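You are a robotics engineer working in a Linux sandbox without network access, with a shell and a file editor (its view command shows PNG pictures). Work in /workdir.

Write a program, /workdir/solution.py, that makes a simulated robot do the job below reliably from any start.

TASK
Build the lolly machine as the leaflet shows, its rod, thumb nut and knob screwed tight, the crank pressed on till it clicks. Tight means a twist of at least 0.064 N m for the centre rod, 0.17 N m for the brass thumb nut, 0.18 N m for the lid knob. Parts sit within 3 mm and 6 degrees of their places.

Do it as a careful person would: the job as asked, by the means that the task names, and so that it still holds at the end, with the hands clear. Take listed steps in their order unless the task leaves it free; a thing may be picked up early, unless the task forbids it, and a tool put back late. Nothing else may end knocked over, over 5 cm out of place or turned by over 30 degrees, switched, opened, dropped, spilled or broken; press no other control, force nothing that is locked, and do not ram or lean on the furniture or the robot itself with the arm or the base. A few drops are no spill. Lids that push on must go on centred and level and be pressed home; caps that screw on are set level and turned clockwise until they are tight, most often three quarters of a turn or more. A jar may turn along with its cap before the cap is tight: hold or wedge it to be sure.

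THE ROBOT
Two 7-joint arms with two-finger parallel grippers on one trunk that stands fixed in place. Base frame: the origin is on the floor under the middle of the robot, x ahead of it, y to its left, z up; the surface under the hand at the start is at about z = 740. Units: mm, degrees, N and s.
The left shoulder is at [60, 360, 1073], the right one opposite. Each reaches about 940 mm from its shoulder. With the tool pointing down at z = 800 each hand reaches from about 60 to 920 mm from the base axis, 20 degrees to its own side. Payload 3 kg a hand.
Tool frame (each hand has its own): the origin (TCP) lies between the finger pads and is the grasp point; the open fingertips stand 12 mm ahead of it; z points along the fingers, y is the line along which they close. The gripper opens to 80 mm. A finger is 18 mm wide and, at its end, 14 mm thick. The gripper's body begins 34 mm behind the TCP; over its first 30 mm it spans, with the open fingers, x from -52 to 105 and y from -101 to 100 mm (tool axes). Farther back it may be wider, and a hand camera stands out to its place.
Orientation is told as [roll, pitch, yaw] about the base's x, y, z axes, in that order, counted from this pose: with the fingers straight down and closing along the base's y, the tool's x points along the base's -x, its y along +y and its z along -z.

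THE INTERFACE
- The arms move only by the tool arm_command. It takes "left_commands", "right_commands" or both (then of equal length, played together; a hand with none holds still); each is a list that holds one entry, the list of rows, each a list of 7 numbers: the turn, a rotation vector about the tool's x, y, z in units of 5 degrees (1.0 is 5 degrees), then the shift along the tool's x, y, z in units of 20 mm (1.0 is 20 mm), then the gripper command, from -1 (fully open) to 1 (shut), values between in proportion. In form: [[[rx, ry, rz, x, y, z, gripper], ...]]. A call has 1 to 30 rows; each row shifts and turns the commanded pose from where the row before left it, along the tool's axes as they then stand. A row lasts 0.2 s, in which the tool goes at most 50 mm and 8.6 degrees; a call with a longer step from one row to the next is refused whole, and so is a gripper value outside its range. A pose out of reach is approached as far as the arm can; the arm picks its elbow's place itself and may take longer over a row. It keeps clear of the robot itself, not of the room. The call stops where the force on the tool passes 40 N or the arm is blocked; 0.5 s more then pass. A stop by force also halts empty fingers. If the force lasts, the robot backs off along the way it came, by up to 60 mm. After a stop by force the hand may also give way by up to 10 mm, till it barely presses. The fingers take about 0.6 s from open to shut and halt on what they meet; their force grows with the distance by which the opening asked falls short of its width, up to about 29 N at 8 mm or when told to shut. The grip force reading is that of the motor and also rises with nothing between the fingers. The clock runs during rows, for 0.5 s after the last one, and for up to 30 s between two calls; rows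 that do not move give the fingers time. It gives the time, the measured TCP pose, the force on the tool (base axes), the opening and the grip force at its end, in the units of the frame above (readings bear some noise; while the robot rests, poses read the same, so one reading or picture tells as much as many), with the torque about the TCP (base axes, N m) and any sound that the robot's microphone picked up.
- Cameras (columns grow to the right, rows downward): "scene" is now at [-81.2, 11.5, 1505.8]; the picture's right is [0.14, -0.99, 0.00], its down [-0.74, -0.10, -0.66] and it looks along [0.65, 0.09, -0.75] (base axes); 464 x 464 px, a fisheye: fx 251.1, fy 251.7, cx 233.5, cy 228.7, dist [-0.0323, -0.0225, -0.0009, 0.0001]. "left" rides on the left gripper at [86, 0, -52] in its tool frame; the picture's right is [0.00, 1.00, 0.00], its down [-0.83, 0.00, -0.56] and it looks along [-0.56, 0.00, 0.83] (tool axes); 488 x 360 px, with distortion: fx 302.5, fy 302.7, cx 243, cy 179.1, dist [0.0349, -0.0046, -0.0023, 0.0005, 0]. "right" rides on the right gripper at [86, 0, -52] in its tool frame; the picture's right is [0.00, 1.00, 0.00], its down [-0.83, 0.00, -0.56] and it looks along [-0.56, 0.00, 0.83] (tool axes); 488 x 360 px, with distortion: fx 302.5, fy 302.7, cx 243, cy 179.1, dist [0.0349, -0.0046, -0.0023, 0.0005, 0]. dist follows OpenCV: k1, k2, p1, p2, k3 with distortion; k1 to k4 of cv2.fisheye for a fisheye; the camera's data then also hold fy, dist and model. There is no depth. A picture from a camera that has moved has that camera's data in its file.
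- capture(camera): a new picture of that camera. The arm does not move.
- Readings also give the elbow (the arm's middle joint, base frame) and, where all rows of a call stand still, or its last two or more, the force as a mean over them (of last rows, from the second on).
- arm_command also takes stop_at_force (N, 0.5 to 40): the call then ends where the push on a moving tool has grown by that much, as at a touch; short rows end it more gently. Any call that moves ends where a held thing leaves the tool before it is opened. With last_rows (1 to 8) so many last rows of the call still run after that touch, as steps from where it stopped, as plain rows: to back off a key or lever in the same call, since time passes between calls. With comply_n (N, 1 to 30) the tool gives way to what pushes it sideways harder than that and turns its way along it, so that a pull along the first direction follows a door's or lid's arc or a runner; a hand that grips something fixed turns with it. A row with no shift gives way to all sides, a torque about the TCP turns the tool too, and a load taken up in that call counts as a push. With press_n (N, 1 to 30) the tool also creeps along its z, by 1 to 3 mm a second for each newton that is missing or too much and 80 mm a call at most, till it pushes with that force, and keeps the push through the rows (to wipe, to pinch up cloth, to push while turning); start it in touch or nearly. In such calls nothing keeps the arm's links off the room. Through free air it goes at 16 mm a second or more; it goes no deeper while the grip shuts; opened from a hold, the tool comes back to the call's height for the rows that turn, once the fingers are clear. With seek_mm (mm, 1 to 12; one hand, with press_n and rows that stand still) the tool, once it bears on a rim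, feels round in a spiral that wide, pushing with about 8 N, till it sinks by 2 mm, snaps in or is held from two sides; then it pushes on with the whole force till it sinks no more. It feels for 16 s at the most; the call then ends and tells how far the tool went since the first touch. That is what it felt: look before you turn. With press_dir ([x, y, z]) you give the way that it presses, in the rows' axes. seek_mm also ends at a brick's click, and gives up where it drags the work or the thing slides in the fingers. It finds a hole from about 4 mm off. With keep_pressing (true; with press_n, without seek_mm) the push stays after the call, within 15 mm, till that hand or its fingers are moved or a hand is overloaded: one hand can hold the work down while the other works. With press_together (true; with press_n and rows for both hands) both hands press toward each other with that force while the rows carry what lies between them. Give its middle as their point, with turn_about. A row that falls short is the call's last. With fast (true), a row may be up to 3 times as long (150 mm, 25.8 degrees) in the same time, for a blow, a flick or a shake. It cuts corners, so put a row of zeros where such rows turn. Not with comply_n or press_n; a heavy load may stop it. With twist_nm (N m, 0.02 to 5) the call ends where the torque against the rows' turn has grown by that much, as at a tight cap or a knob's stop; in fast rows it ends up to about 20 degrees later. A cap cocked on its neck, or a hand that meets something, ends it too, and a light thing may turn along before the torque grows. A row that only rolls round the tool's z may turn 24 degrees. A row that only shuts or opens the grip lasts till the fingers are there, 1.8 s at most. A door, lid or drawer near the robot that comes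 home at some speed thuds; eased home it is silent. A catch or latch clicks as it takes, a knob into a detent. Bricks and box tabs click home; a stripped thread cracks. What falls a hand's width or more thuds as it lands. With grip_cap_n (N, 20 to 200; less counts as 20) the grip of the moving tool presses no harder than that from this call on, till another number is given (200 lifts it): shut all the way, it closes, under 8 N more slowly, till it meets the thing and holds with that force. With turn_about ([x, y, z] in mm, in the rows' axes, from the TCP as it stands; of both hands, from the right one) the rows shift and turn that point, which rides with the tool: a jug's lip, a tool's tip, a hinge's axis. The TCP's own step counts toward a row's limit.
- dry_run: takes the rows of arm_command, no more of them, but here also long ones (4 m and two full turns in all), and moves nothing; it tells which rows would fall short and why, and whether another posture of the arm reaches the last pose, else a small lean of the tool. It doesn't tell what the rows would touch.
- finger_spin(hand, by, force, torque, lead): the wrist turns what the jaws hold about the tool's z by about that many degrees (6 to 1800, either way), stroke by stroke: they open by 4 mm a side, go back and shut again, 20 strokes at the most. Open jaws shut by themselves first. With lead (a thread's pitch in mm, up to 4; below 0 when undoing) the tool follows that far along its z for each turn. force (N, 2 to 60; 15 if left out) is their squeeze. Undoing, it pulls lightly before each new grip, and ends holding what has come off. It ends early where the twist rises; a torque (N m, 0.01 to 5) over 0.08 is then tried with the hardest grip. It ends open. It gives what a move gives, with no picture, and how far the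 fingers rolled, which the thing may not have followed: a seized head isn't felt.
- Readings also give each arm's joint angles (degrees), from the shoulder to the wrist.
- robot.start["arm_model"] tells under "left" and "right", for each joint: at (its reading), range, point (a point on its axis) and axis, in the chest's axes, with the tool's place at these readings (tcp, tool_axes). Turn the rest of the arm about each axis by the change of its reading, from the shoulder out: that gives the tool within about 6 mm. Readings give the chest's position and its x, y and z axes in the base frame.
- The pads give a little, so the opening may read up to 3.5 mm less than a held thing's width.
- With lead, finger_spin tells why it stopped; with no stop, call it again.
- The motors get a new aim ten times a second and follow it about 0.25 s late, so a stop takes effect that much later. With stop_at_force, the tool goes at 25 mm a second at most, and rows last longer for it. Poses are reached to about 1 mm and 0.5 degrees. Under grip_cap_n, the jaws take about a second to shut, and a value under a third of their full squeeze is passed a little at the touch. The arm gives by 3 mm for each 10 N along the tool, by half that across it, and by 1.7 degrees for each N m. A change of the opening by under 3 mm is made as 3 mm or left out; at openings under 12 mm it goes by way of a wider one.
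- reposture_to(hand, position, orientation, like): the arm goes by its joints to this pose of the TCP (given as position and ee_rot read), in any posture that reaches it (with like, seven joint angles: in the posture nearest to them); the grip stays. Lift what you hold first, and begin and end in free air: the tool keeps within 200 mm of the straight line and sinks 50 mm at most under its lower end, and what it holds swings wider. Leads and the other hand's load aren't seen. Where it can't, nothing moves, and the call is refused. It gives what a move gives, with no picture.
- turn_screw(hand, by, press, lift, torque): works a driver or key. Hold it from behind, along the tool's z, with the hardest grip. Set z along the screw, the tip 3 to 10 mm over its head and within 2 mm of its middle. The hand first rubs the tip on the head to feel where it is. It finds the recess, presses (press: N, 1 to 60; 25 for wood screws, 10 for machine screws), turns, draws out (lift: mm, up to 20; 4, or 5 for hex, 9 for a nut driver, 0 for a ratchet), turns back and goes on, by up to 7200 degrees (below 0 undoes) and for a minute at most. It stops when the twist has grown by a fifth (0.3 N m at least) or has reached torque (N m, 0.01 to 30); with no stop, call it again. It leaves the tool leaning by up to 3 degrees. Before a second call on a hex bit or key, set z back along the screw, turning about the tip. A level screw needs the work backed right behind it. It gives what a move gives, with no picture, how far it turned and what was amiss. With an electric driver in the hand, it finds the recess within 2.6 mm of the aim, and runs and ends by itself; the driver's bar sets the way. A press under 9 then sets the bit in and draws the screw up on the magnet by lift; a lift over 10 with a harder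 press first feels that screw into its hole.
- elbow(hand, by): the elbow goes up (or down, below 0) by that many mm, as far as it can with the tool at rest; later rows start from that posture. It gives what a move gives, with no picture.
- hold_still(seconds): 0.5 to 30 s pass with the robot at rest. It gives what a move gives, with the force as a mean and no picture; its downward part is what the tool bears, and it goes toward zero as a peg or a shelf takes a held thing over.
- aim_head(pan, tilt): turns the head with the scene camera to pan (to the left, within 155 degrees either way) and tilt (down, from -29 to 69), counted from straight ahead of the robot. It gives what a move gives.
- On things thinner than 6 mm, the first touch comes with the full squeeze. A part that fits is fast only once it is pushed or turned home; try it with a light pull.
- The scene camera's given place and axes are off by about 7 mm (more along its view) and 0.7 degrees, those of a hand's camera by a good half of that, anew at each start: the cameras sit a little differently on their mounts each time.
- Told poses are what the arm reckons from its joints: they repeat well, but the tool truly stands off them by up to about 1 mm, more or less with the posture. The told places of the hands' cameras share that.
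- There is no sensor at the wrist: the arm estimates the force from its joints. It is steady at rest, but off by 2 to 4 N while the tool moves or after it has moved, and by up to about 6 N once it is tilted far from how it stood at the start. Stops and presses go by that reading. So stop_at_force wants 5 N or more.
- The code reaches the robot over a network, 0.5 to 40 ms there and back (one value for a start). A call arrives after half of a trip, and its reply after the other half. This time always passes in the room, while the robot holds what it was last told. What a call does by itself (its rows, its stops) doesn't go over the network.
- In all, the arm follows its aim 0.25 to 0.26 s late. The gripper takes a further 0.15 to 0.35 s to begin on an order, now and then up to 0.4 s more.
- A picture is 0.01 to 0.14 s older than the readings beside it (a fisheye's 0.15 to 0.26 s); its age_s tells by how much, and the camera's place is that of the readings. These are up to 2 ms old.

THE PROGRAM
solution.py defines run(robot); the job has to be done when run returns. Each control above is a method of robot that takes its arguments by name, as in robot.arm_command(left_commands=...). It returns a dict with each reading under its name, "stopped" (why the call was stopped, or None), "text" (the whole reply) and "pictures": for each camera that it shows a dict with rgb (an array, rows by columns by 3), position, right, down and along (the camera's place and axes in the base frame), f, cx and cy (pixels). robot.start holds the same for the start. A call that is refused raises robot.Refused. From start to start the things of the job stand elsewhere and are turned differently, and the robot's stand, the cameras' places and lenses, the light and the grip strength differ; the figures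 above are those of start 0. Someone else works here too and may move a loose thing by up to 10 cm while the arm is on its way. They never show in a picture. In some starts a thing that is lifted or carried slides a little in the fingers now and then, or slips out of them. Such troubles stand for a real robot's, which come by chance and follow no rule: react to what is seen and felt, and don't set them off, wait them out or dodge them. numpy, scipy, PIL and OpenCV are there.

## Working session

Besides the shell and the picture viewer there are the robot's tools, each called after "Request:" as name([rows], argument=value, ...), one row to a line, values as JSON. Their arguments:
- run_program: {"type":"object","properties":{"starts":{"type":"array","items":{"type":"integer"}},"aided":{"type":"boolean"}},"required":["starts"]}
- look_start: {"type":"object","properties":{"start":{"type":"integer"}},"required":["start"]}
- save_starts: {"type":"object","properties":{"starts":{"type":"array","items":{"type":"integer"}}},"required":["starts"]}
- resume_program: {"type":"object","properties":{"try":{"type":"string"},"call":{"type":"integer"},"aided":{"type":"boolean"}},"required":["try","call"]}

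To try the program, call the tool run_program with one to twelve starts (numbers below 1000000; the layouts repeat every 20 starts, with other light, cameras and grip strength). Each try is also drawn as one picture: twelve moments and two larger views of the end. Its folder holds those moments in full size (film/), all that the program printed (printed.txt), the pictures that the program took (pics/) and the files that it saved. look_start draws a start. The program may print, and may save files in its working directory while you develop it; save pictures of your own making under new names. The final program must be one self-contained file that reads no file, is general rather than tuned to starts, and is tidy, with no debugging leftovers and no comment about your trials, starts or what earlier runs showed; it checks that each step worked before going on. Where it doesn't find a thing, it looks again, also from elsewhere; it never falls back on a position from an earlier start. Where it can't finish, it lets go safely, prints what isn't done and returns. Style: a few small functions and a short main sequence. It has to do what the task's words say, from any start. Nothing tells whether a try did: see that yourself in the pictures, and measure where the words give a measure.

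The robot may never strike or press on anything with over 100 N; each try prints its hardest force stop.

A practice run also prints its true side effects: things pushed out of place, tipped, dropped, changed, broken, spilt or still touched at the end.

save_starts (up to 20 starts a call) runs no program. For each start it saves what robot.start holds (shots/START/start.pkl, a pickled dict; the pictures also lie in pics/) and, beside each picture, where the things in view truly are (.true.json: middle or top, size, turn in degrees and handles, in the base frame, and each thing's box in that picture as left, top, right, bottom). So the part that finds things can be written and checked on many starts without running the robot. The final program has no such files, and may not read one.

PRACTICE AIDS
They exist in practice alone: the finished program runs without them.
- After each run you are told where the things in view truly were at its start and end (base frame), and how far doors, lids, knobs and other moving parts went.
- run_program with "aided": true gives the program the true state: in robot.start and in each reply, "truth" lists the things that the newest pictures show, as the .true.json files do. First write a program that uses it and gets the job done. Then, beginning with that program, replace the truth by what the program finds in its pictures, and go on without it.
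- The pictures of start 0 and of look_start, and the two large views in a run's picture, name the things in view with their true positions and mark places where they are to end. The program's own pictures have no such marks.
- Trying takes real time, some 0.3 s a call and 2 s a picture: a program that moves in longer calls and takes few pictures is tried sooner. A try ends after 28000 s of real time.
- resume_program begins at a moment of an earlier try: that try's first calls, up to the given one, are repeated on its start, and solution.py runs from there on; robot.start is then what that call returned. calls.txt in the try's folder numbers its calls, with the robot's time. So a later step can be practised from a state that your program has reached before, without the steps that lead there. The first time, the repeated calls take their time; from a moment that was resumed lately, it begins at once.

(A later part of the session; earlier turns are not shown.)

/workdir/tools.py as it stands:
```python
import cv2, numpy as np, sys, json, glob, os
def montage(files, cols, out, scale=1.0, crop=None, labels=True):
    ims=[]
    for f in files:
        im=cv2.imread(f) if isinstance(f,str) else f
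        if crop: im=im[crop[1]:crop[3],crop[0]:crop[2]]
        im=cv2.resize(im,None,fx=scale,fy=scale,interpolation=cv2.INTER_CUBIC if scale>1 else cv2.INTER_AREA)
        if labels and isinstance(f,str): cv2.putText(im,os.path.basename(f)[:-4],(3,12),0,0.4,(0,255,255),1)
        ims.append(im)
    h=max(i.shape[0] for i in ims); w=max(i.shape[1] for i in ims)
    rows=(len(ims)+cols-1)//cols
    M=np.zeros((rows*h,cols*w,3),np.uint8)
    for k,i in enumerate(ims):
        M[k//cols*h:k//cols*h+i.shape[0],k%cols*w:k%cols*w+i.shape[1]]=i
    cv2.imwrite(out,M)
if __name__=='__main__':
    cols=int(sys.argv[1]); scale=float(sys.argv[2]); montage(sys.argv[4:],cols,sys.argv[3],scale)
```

View /workdir/tmp/m.png

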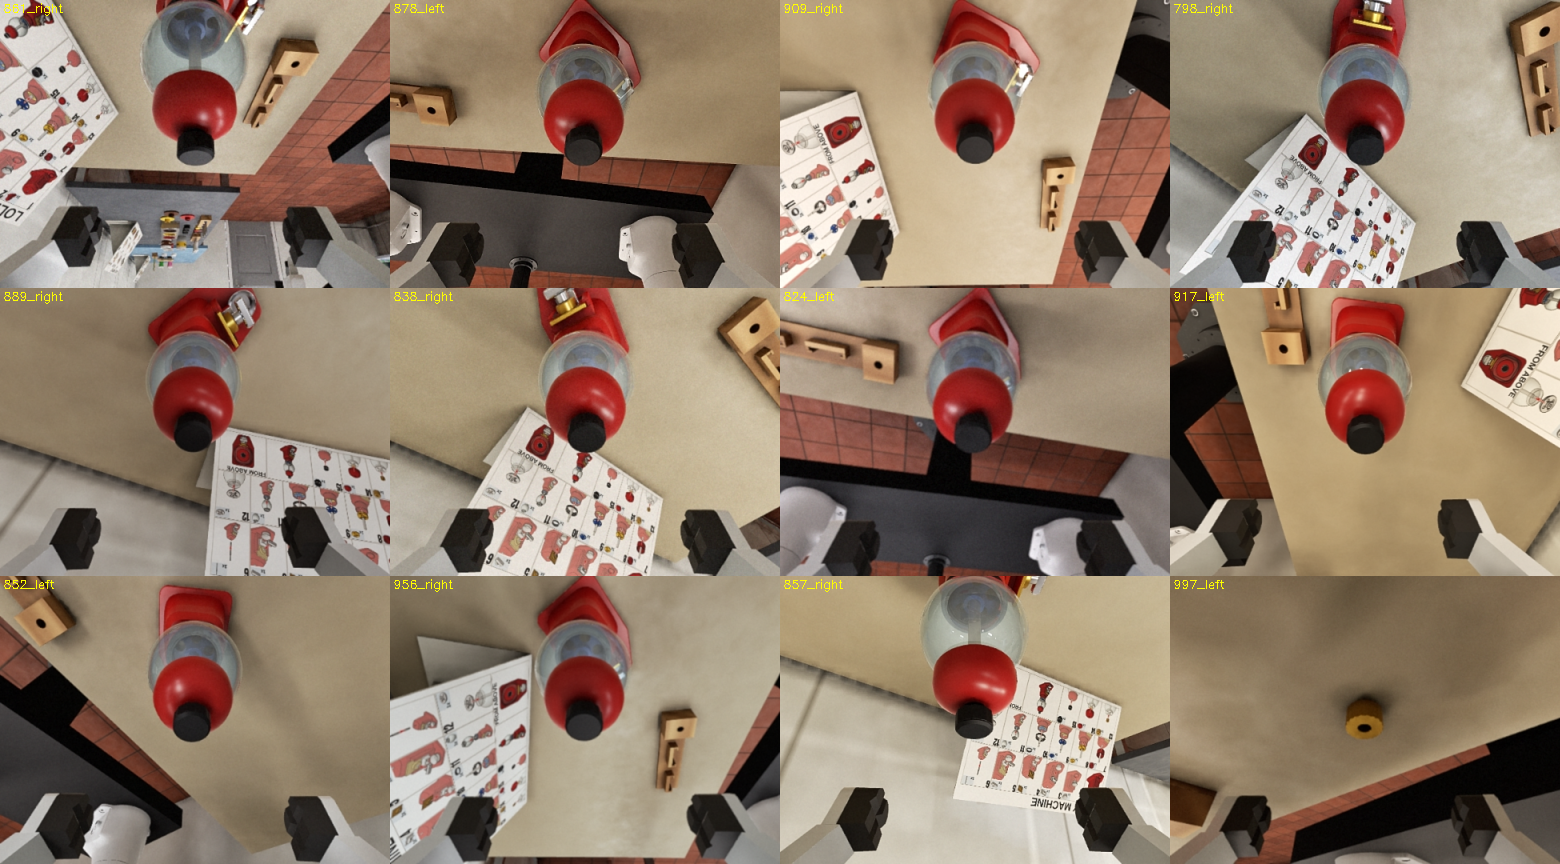

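View /workdir/tmp/m2.png

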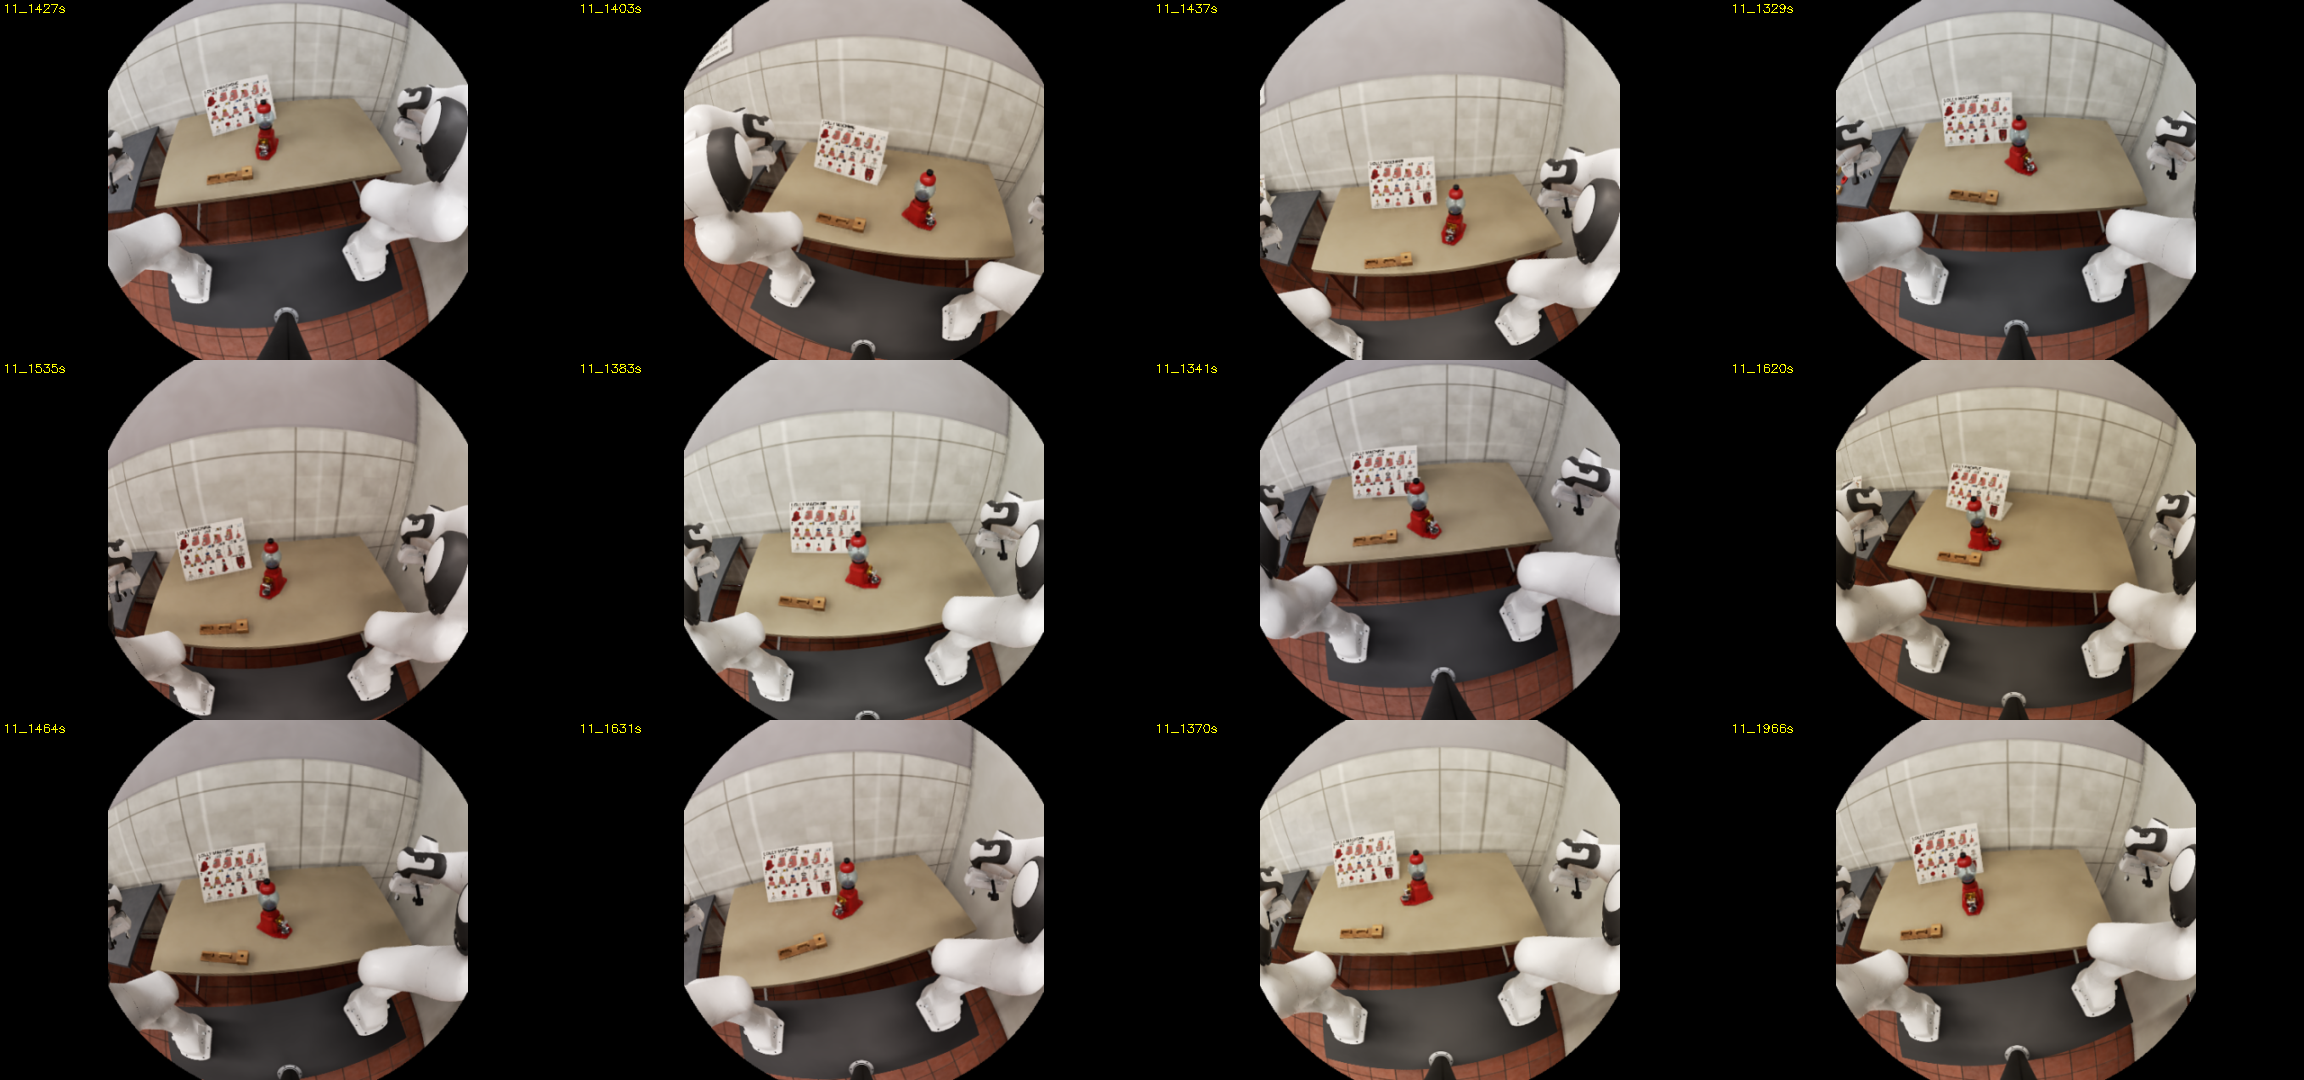

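```bash
cd /workdir && cat > tmp/seq.py <<'EOF'
import glob,os,re
from tools import montage
def pics(s): return sorted([f for f in glob.glob('runs/060_start%s/pics/*.png'%s) if not os.path.basename(f).startswith('000')],key=lambda f:int(os.path.basename(f).split('_')[0]))
S=[d[-3:] for d in sorted(glob.glob('runs/060_start*'))]
front=[];nut=[]
for s in S:
    calls=[l.split()[-1] for l in open('runs/060_start%s/calls.txt'%s) if re.match(r'\d',l)]
    marks=[];n=0
    for c in calls:
        n+=c=='capture'
        if c=='finger_spin' and n not in marks: marks.append(n)
    P=pics(s); print(s,len(P),n,marks,[b-a for a,b in zip([0]+marks,marks)])
    front.append(P[marks[0]]); nut.append(P[marks[-2]])
montage(pics(338)[10:],11,'tmp/m.png',0.36)
montage(pics(336)[10:],11,'tmp/m3.png',0.36)
montage(nut,6,'tmp/m2.png',1.2,crop=(130,70,360,290))
EOF
python3 - < tmp/seq.py
```

```text
322 96 96 [46, 84, 95] [46, 38, 11]
323 96 96 [46, 85, 95] [46, 39, 10]
324 103 103 [50, 89, 102] [50, 39, 13]
325 93 93 [46, 82, 92] [46, 36, 10]
326 102 102 [54, 91, 101] [54, 37, 10]
327 98 98 [51, 87, 97] [51, 36, 10]
328 99 99 [51, 88, 98] [51, 37, 10]
331 114 114 [60, 103, 113] [60, 43, 10]
334 105 105 [50, 93, 104] [50, 43, 11]
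336 122 122 [58, 102, 121] [58, 44, 19]
337 99 99 [42, 87, 98] [42, 45, 11]
338 158 158 [57, 147, 157] [57, 90, 10]
```

View /workdir/tmp/m.png

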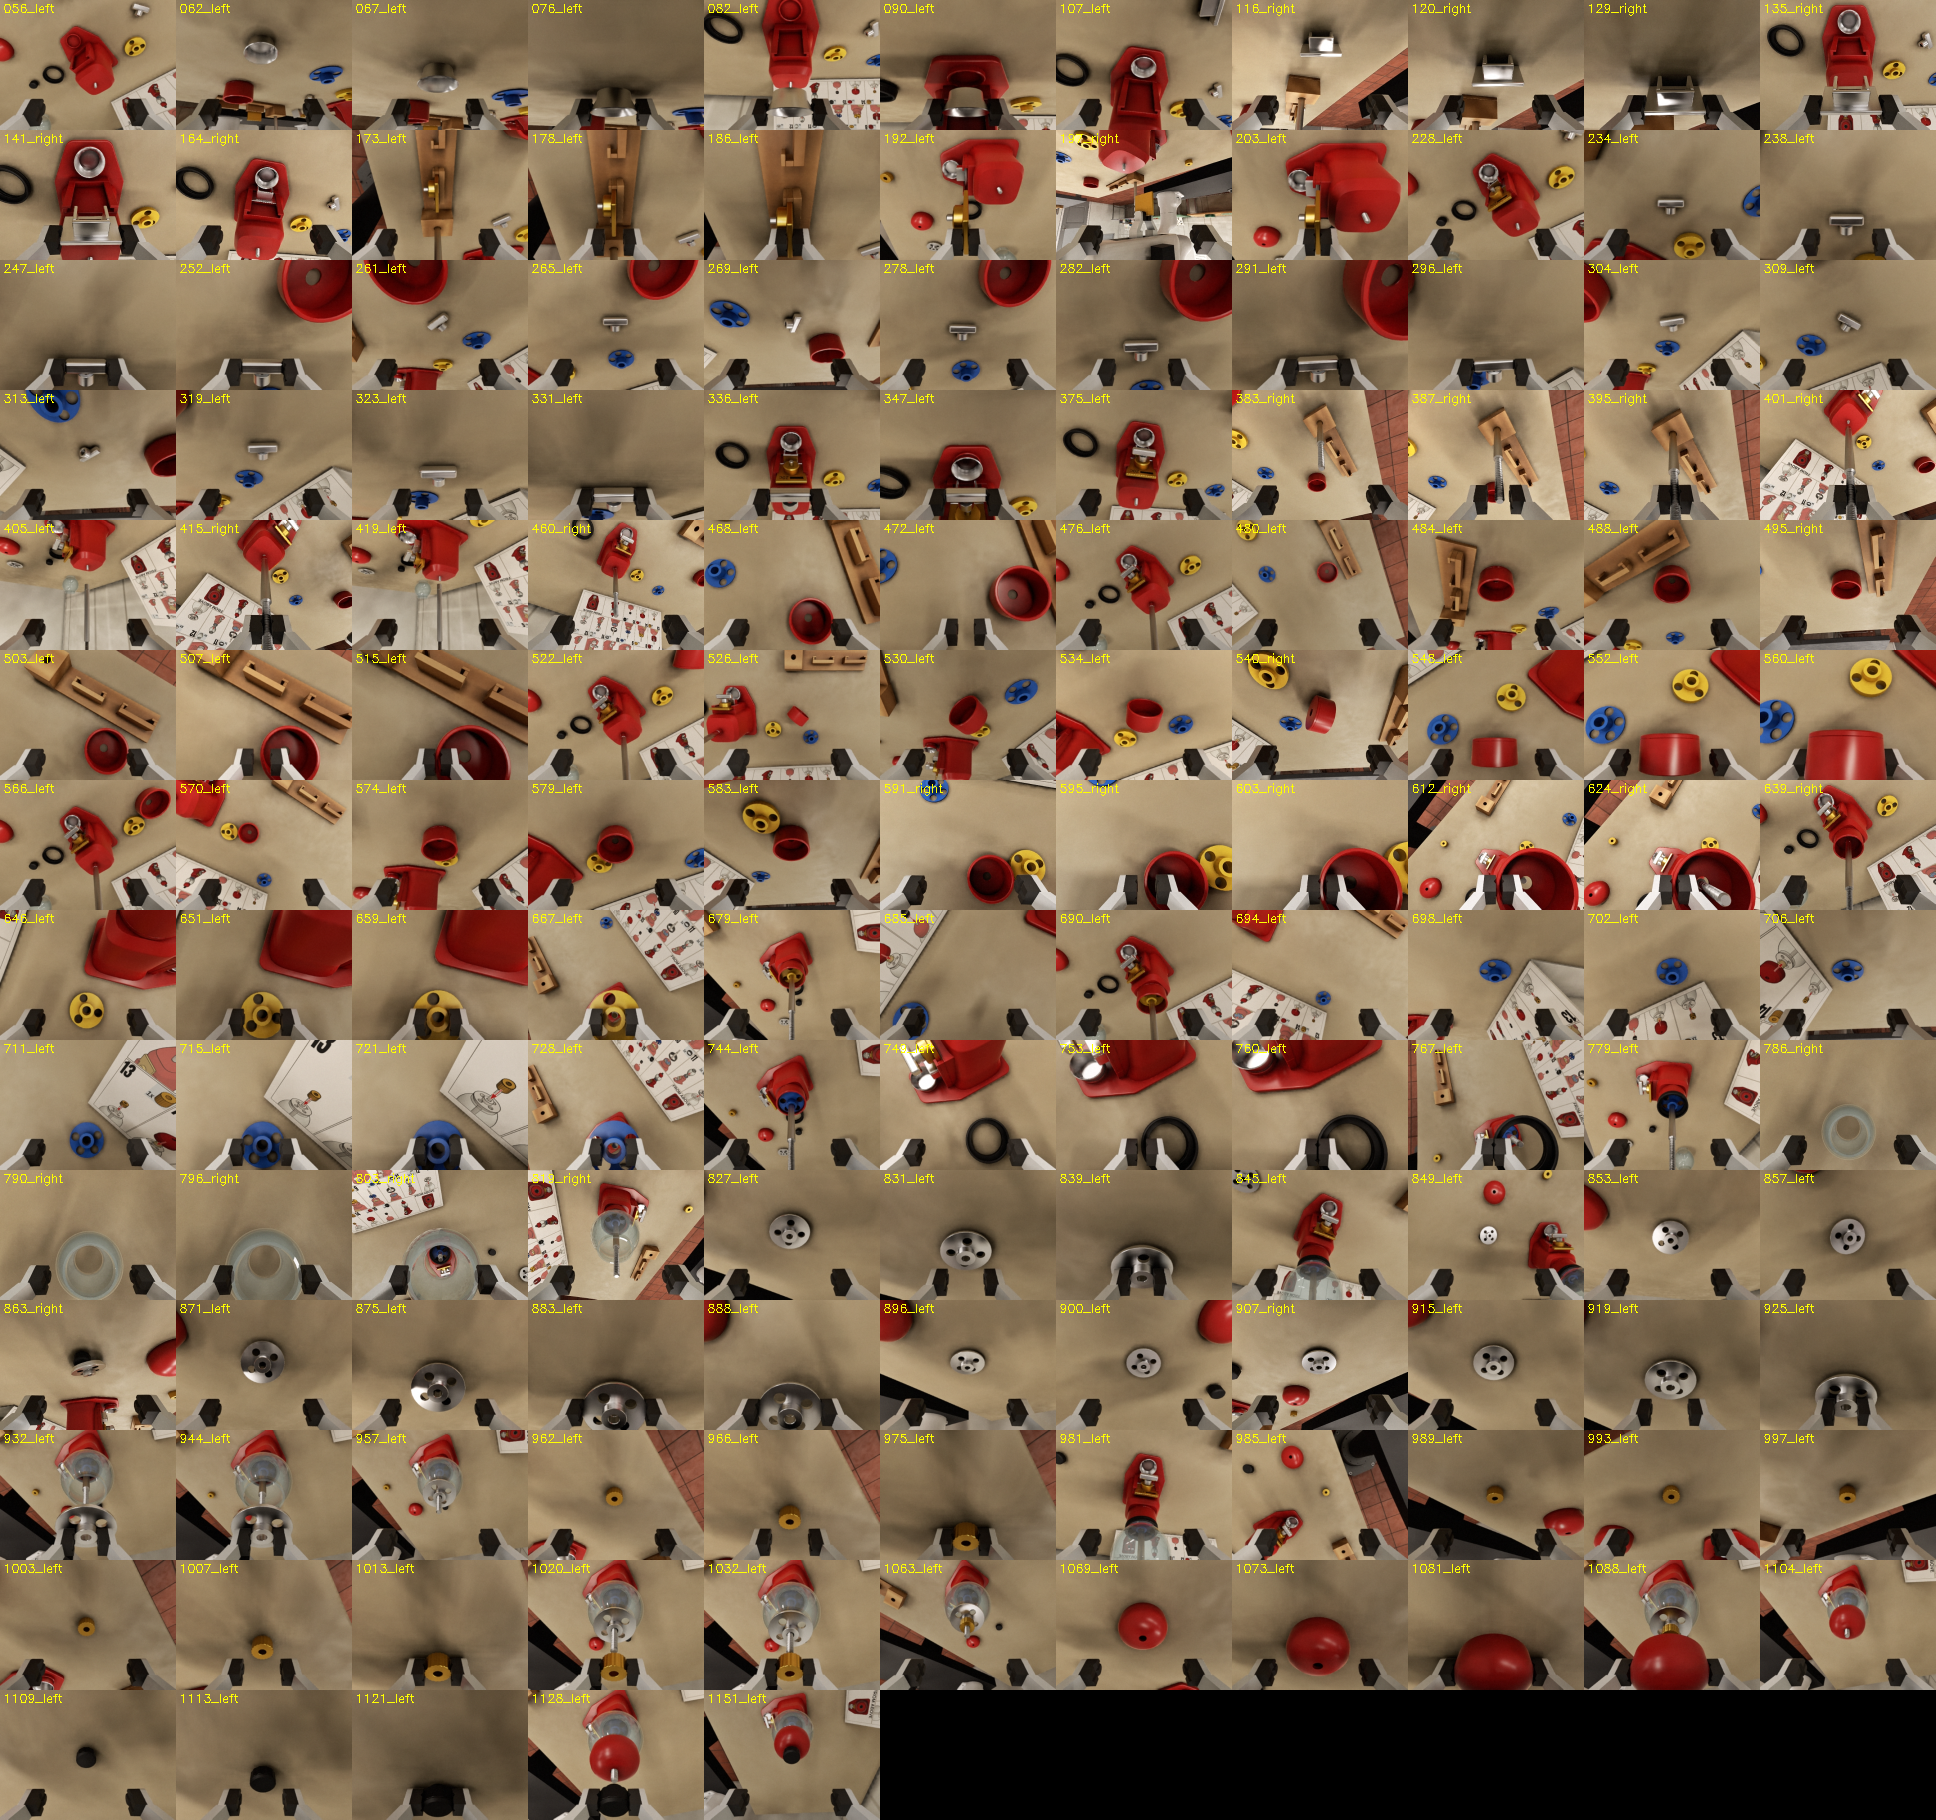

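View /workdir/tmp/m2.png

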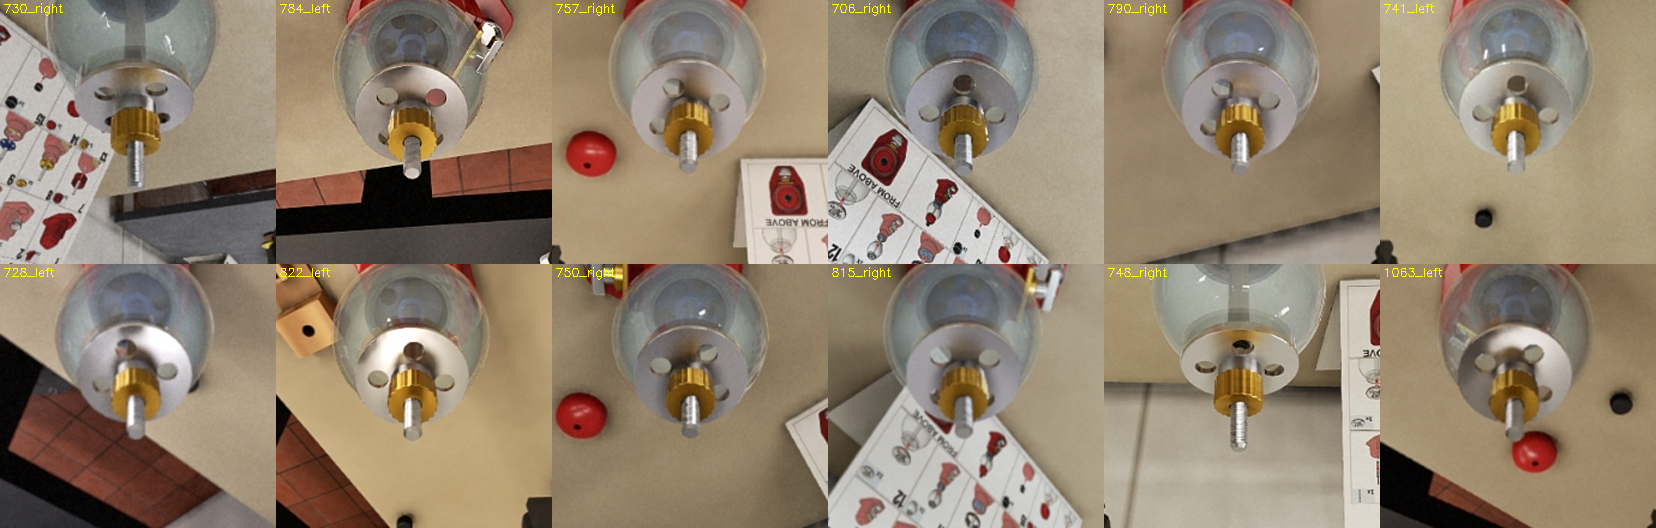

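```bash
cd /workdir && cat > tmp/seq2.py <<'EOF'
import glob,os,re,cv2,numpy as np
from tools import montage
def pics(s): return sorted([f for f in glob.glob('runs/060_start%s/pics/*.png'%s) if not os.path.basename(f).startswith('000')],key=lambda f:int(os.path.basename(f).split('_')[0]))
def tag(s):
    im=np.zeros((360,488,3),np.uint8); cv2.putText(im,str(s),(40,240),0,6,(255,255,255),14); return im
def seg(L): return [x for s,a,b in L for x in [tag(s)]+[cv2.imread(f) for f in pics(s)[a:b]]]
montage(seg([(324,10,50),(324,89,103),(326,10,54),(327,10,51),(328,10,51),(337,42,87)]),15,'tmp/m.png',0.27)
montage(seg([(331,10,103),(334,10,93),(336,10,122)]),15,'tmp/m3.png',0.27)
M={322:46,323:46,324:50,325:46,326:54,327:51,328:51,331:60,334:50,336:58,337:42,338:57}
montage([pics(s)[m-8] for s,m in M.items()],6,'tmp/m2.png',1.3,crop=(140,50,350,270))
EOF
python3 - < tmp/seq2.py
```

```text
(no output)
```

View /workdir/tmp/m.png

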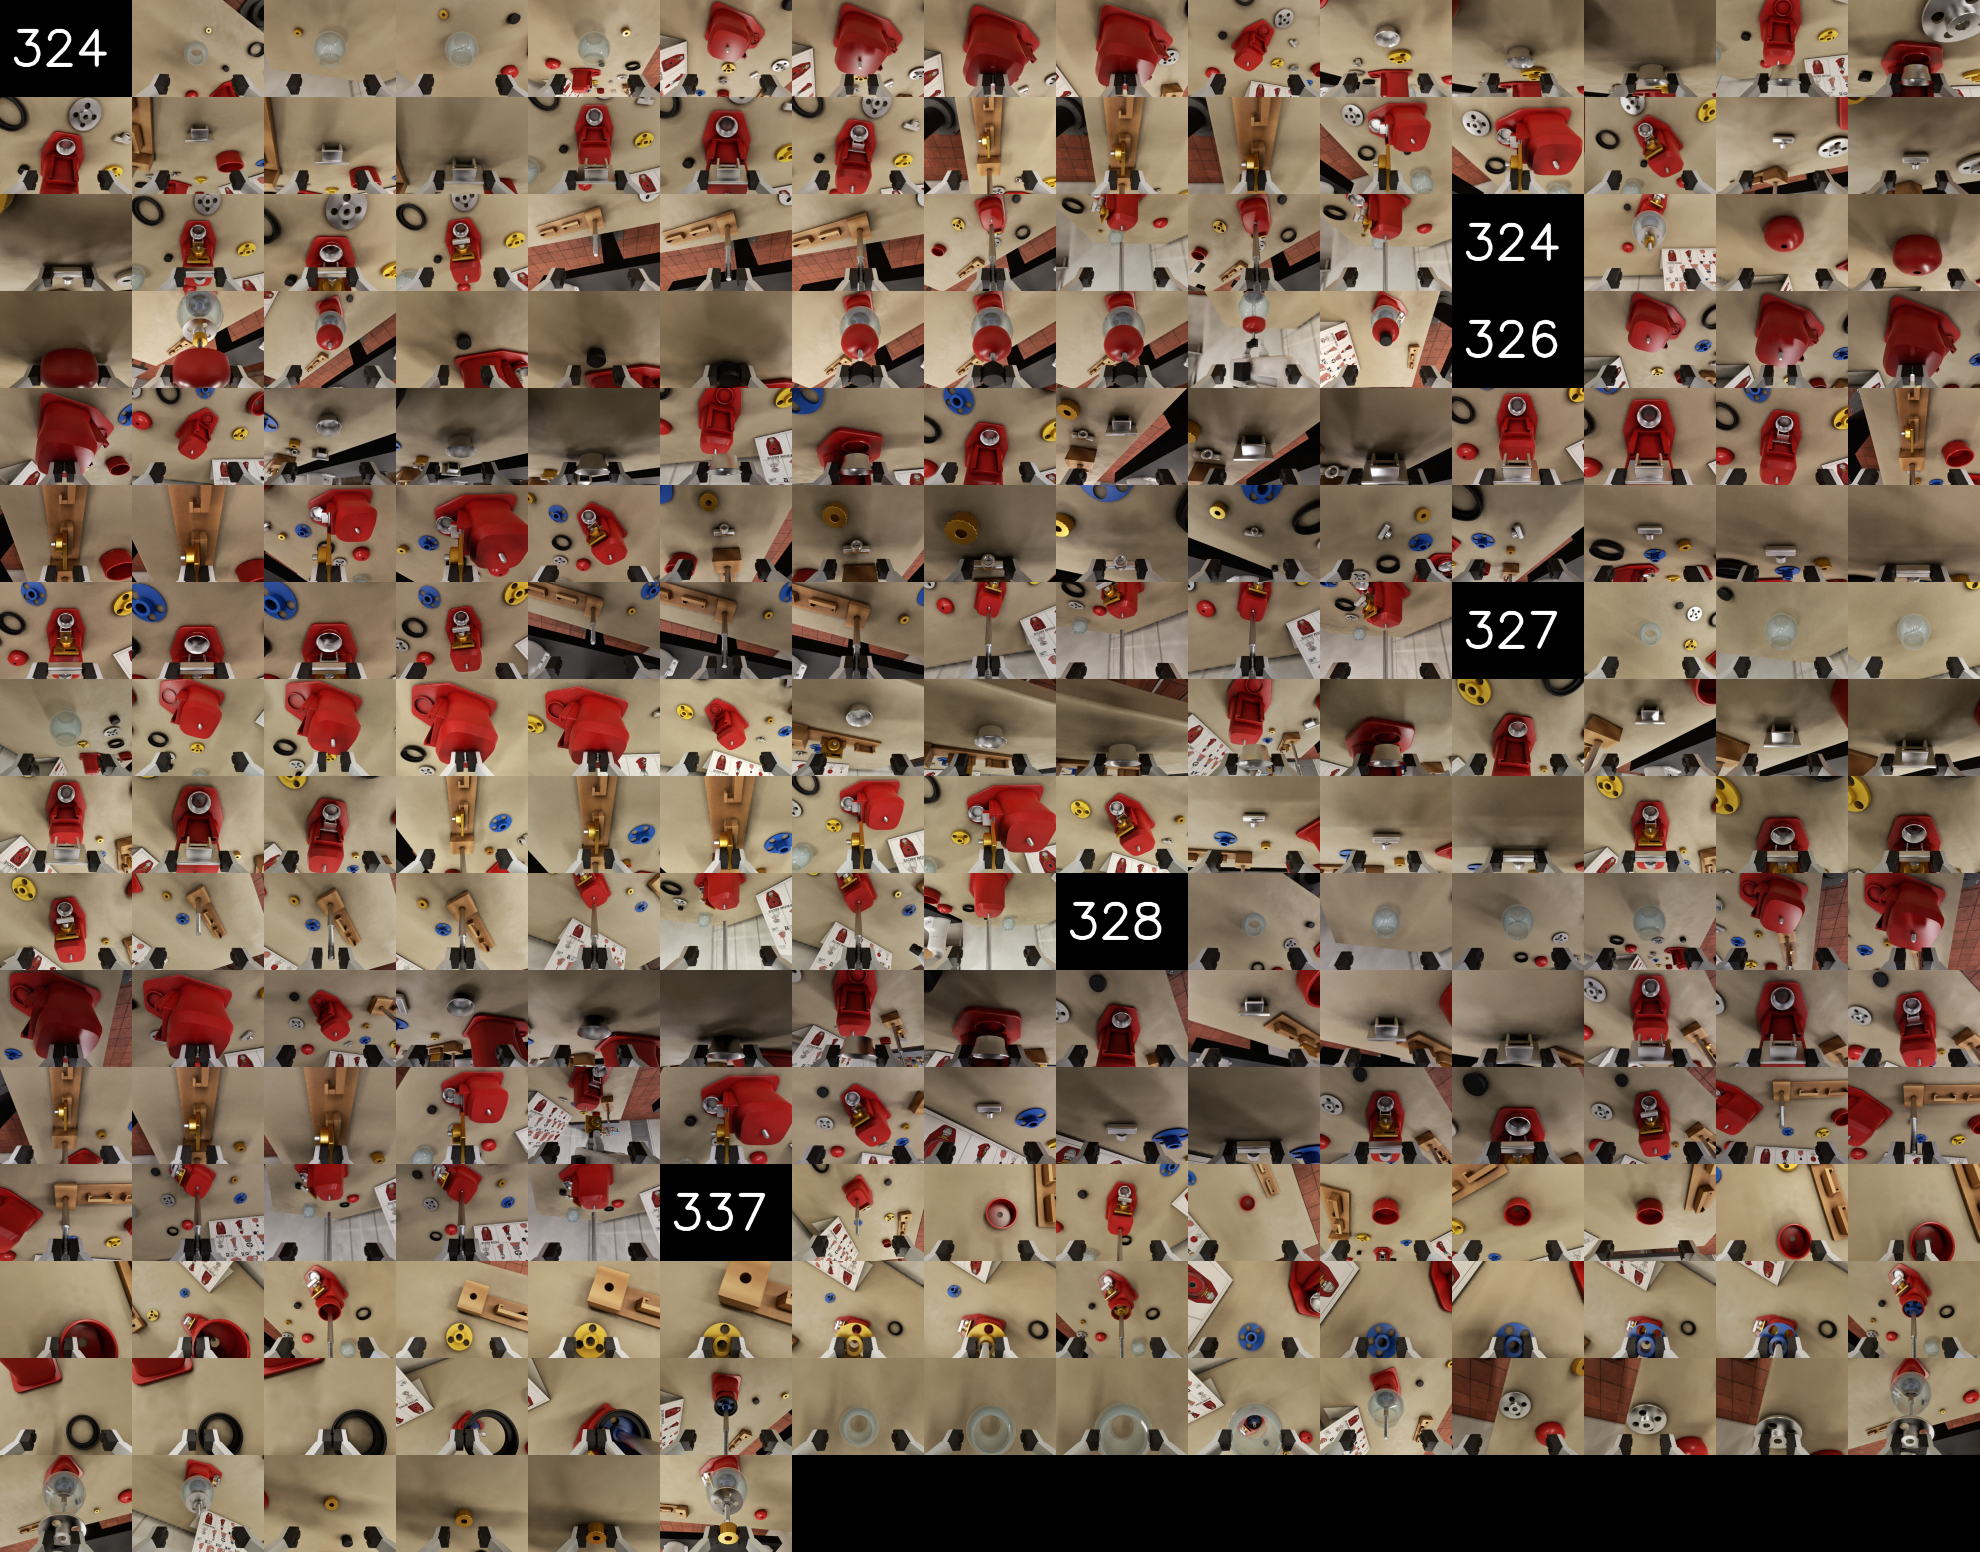

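View /workdir/tmp/m3.png

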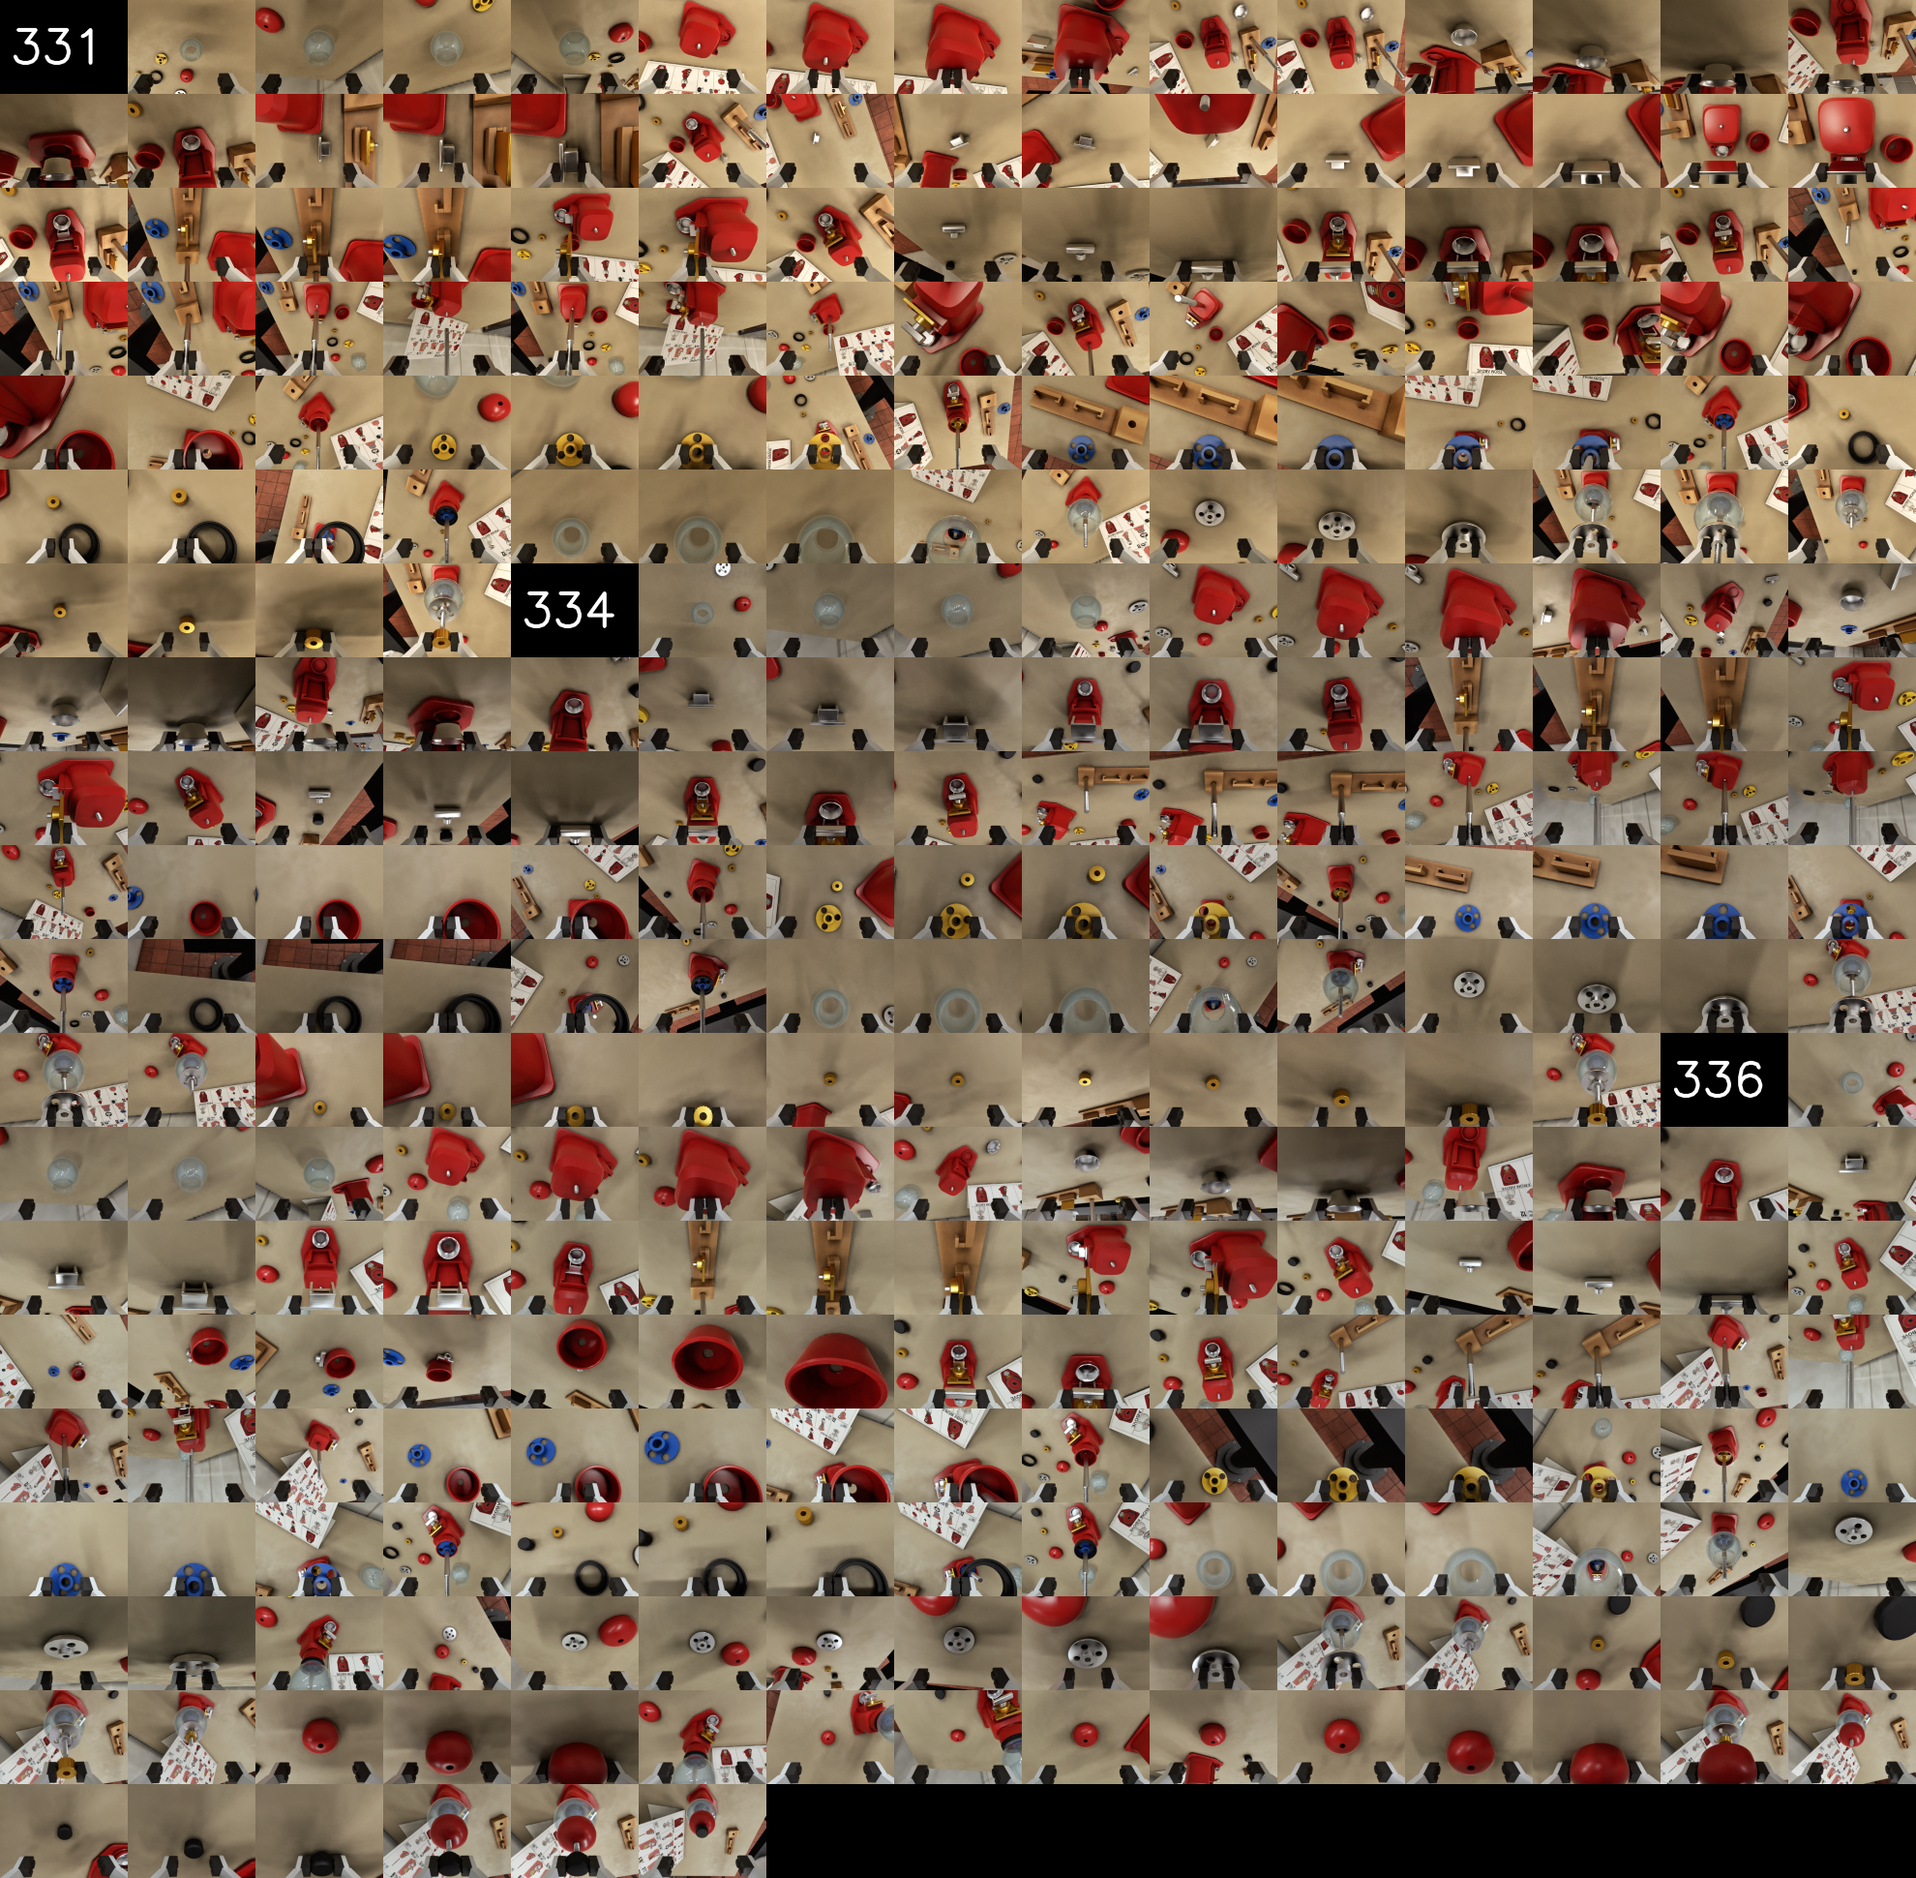

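View /workdir/tmp/m2.png

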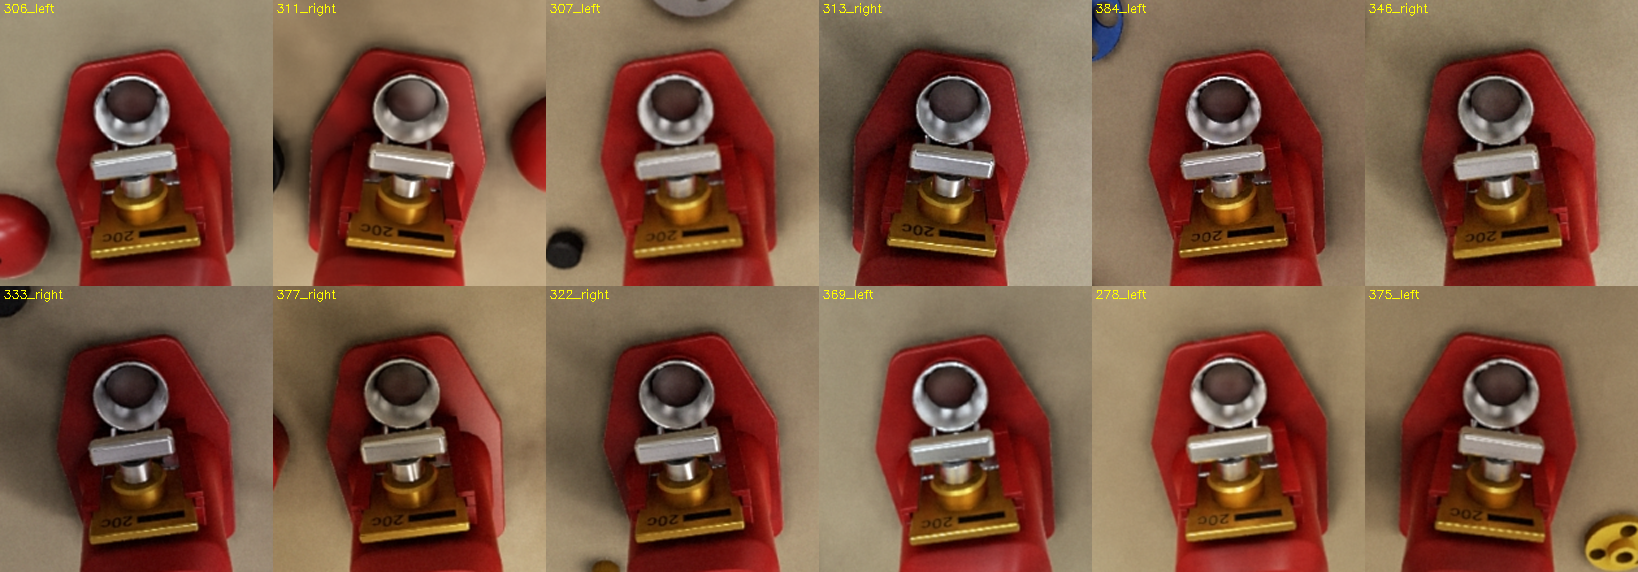

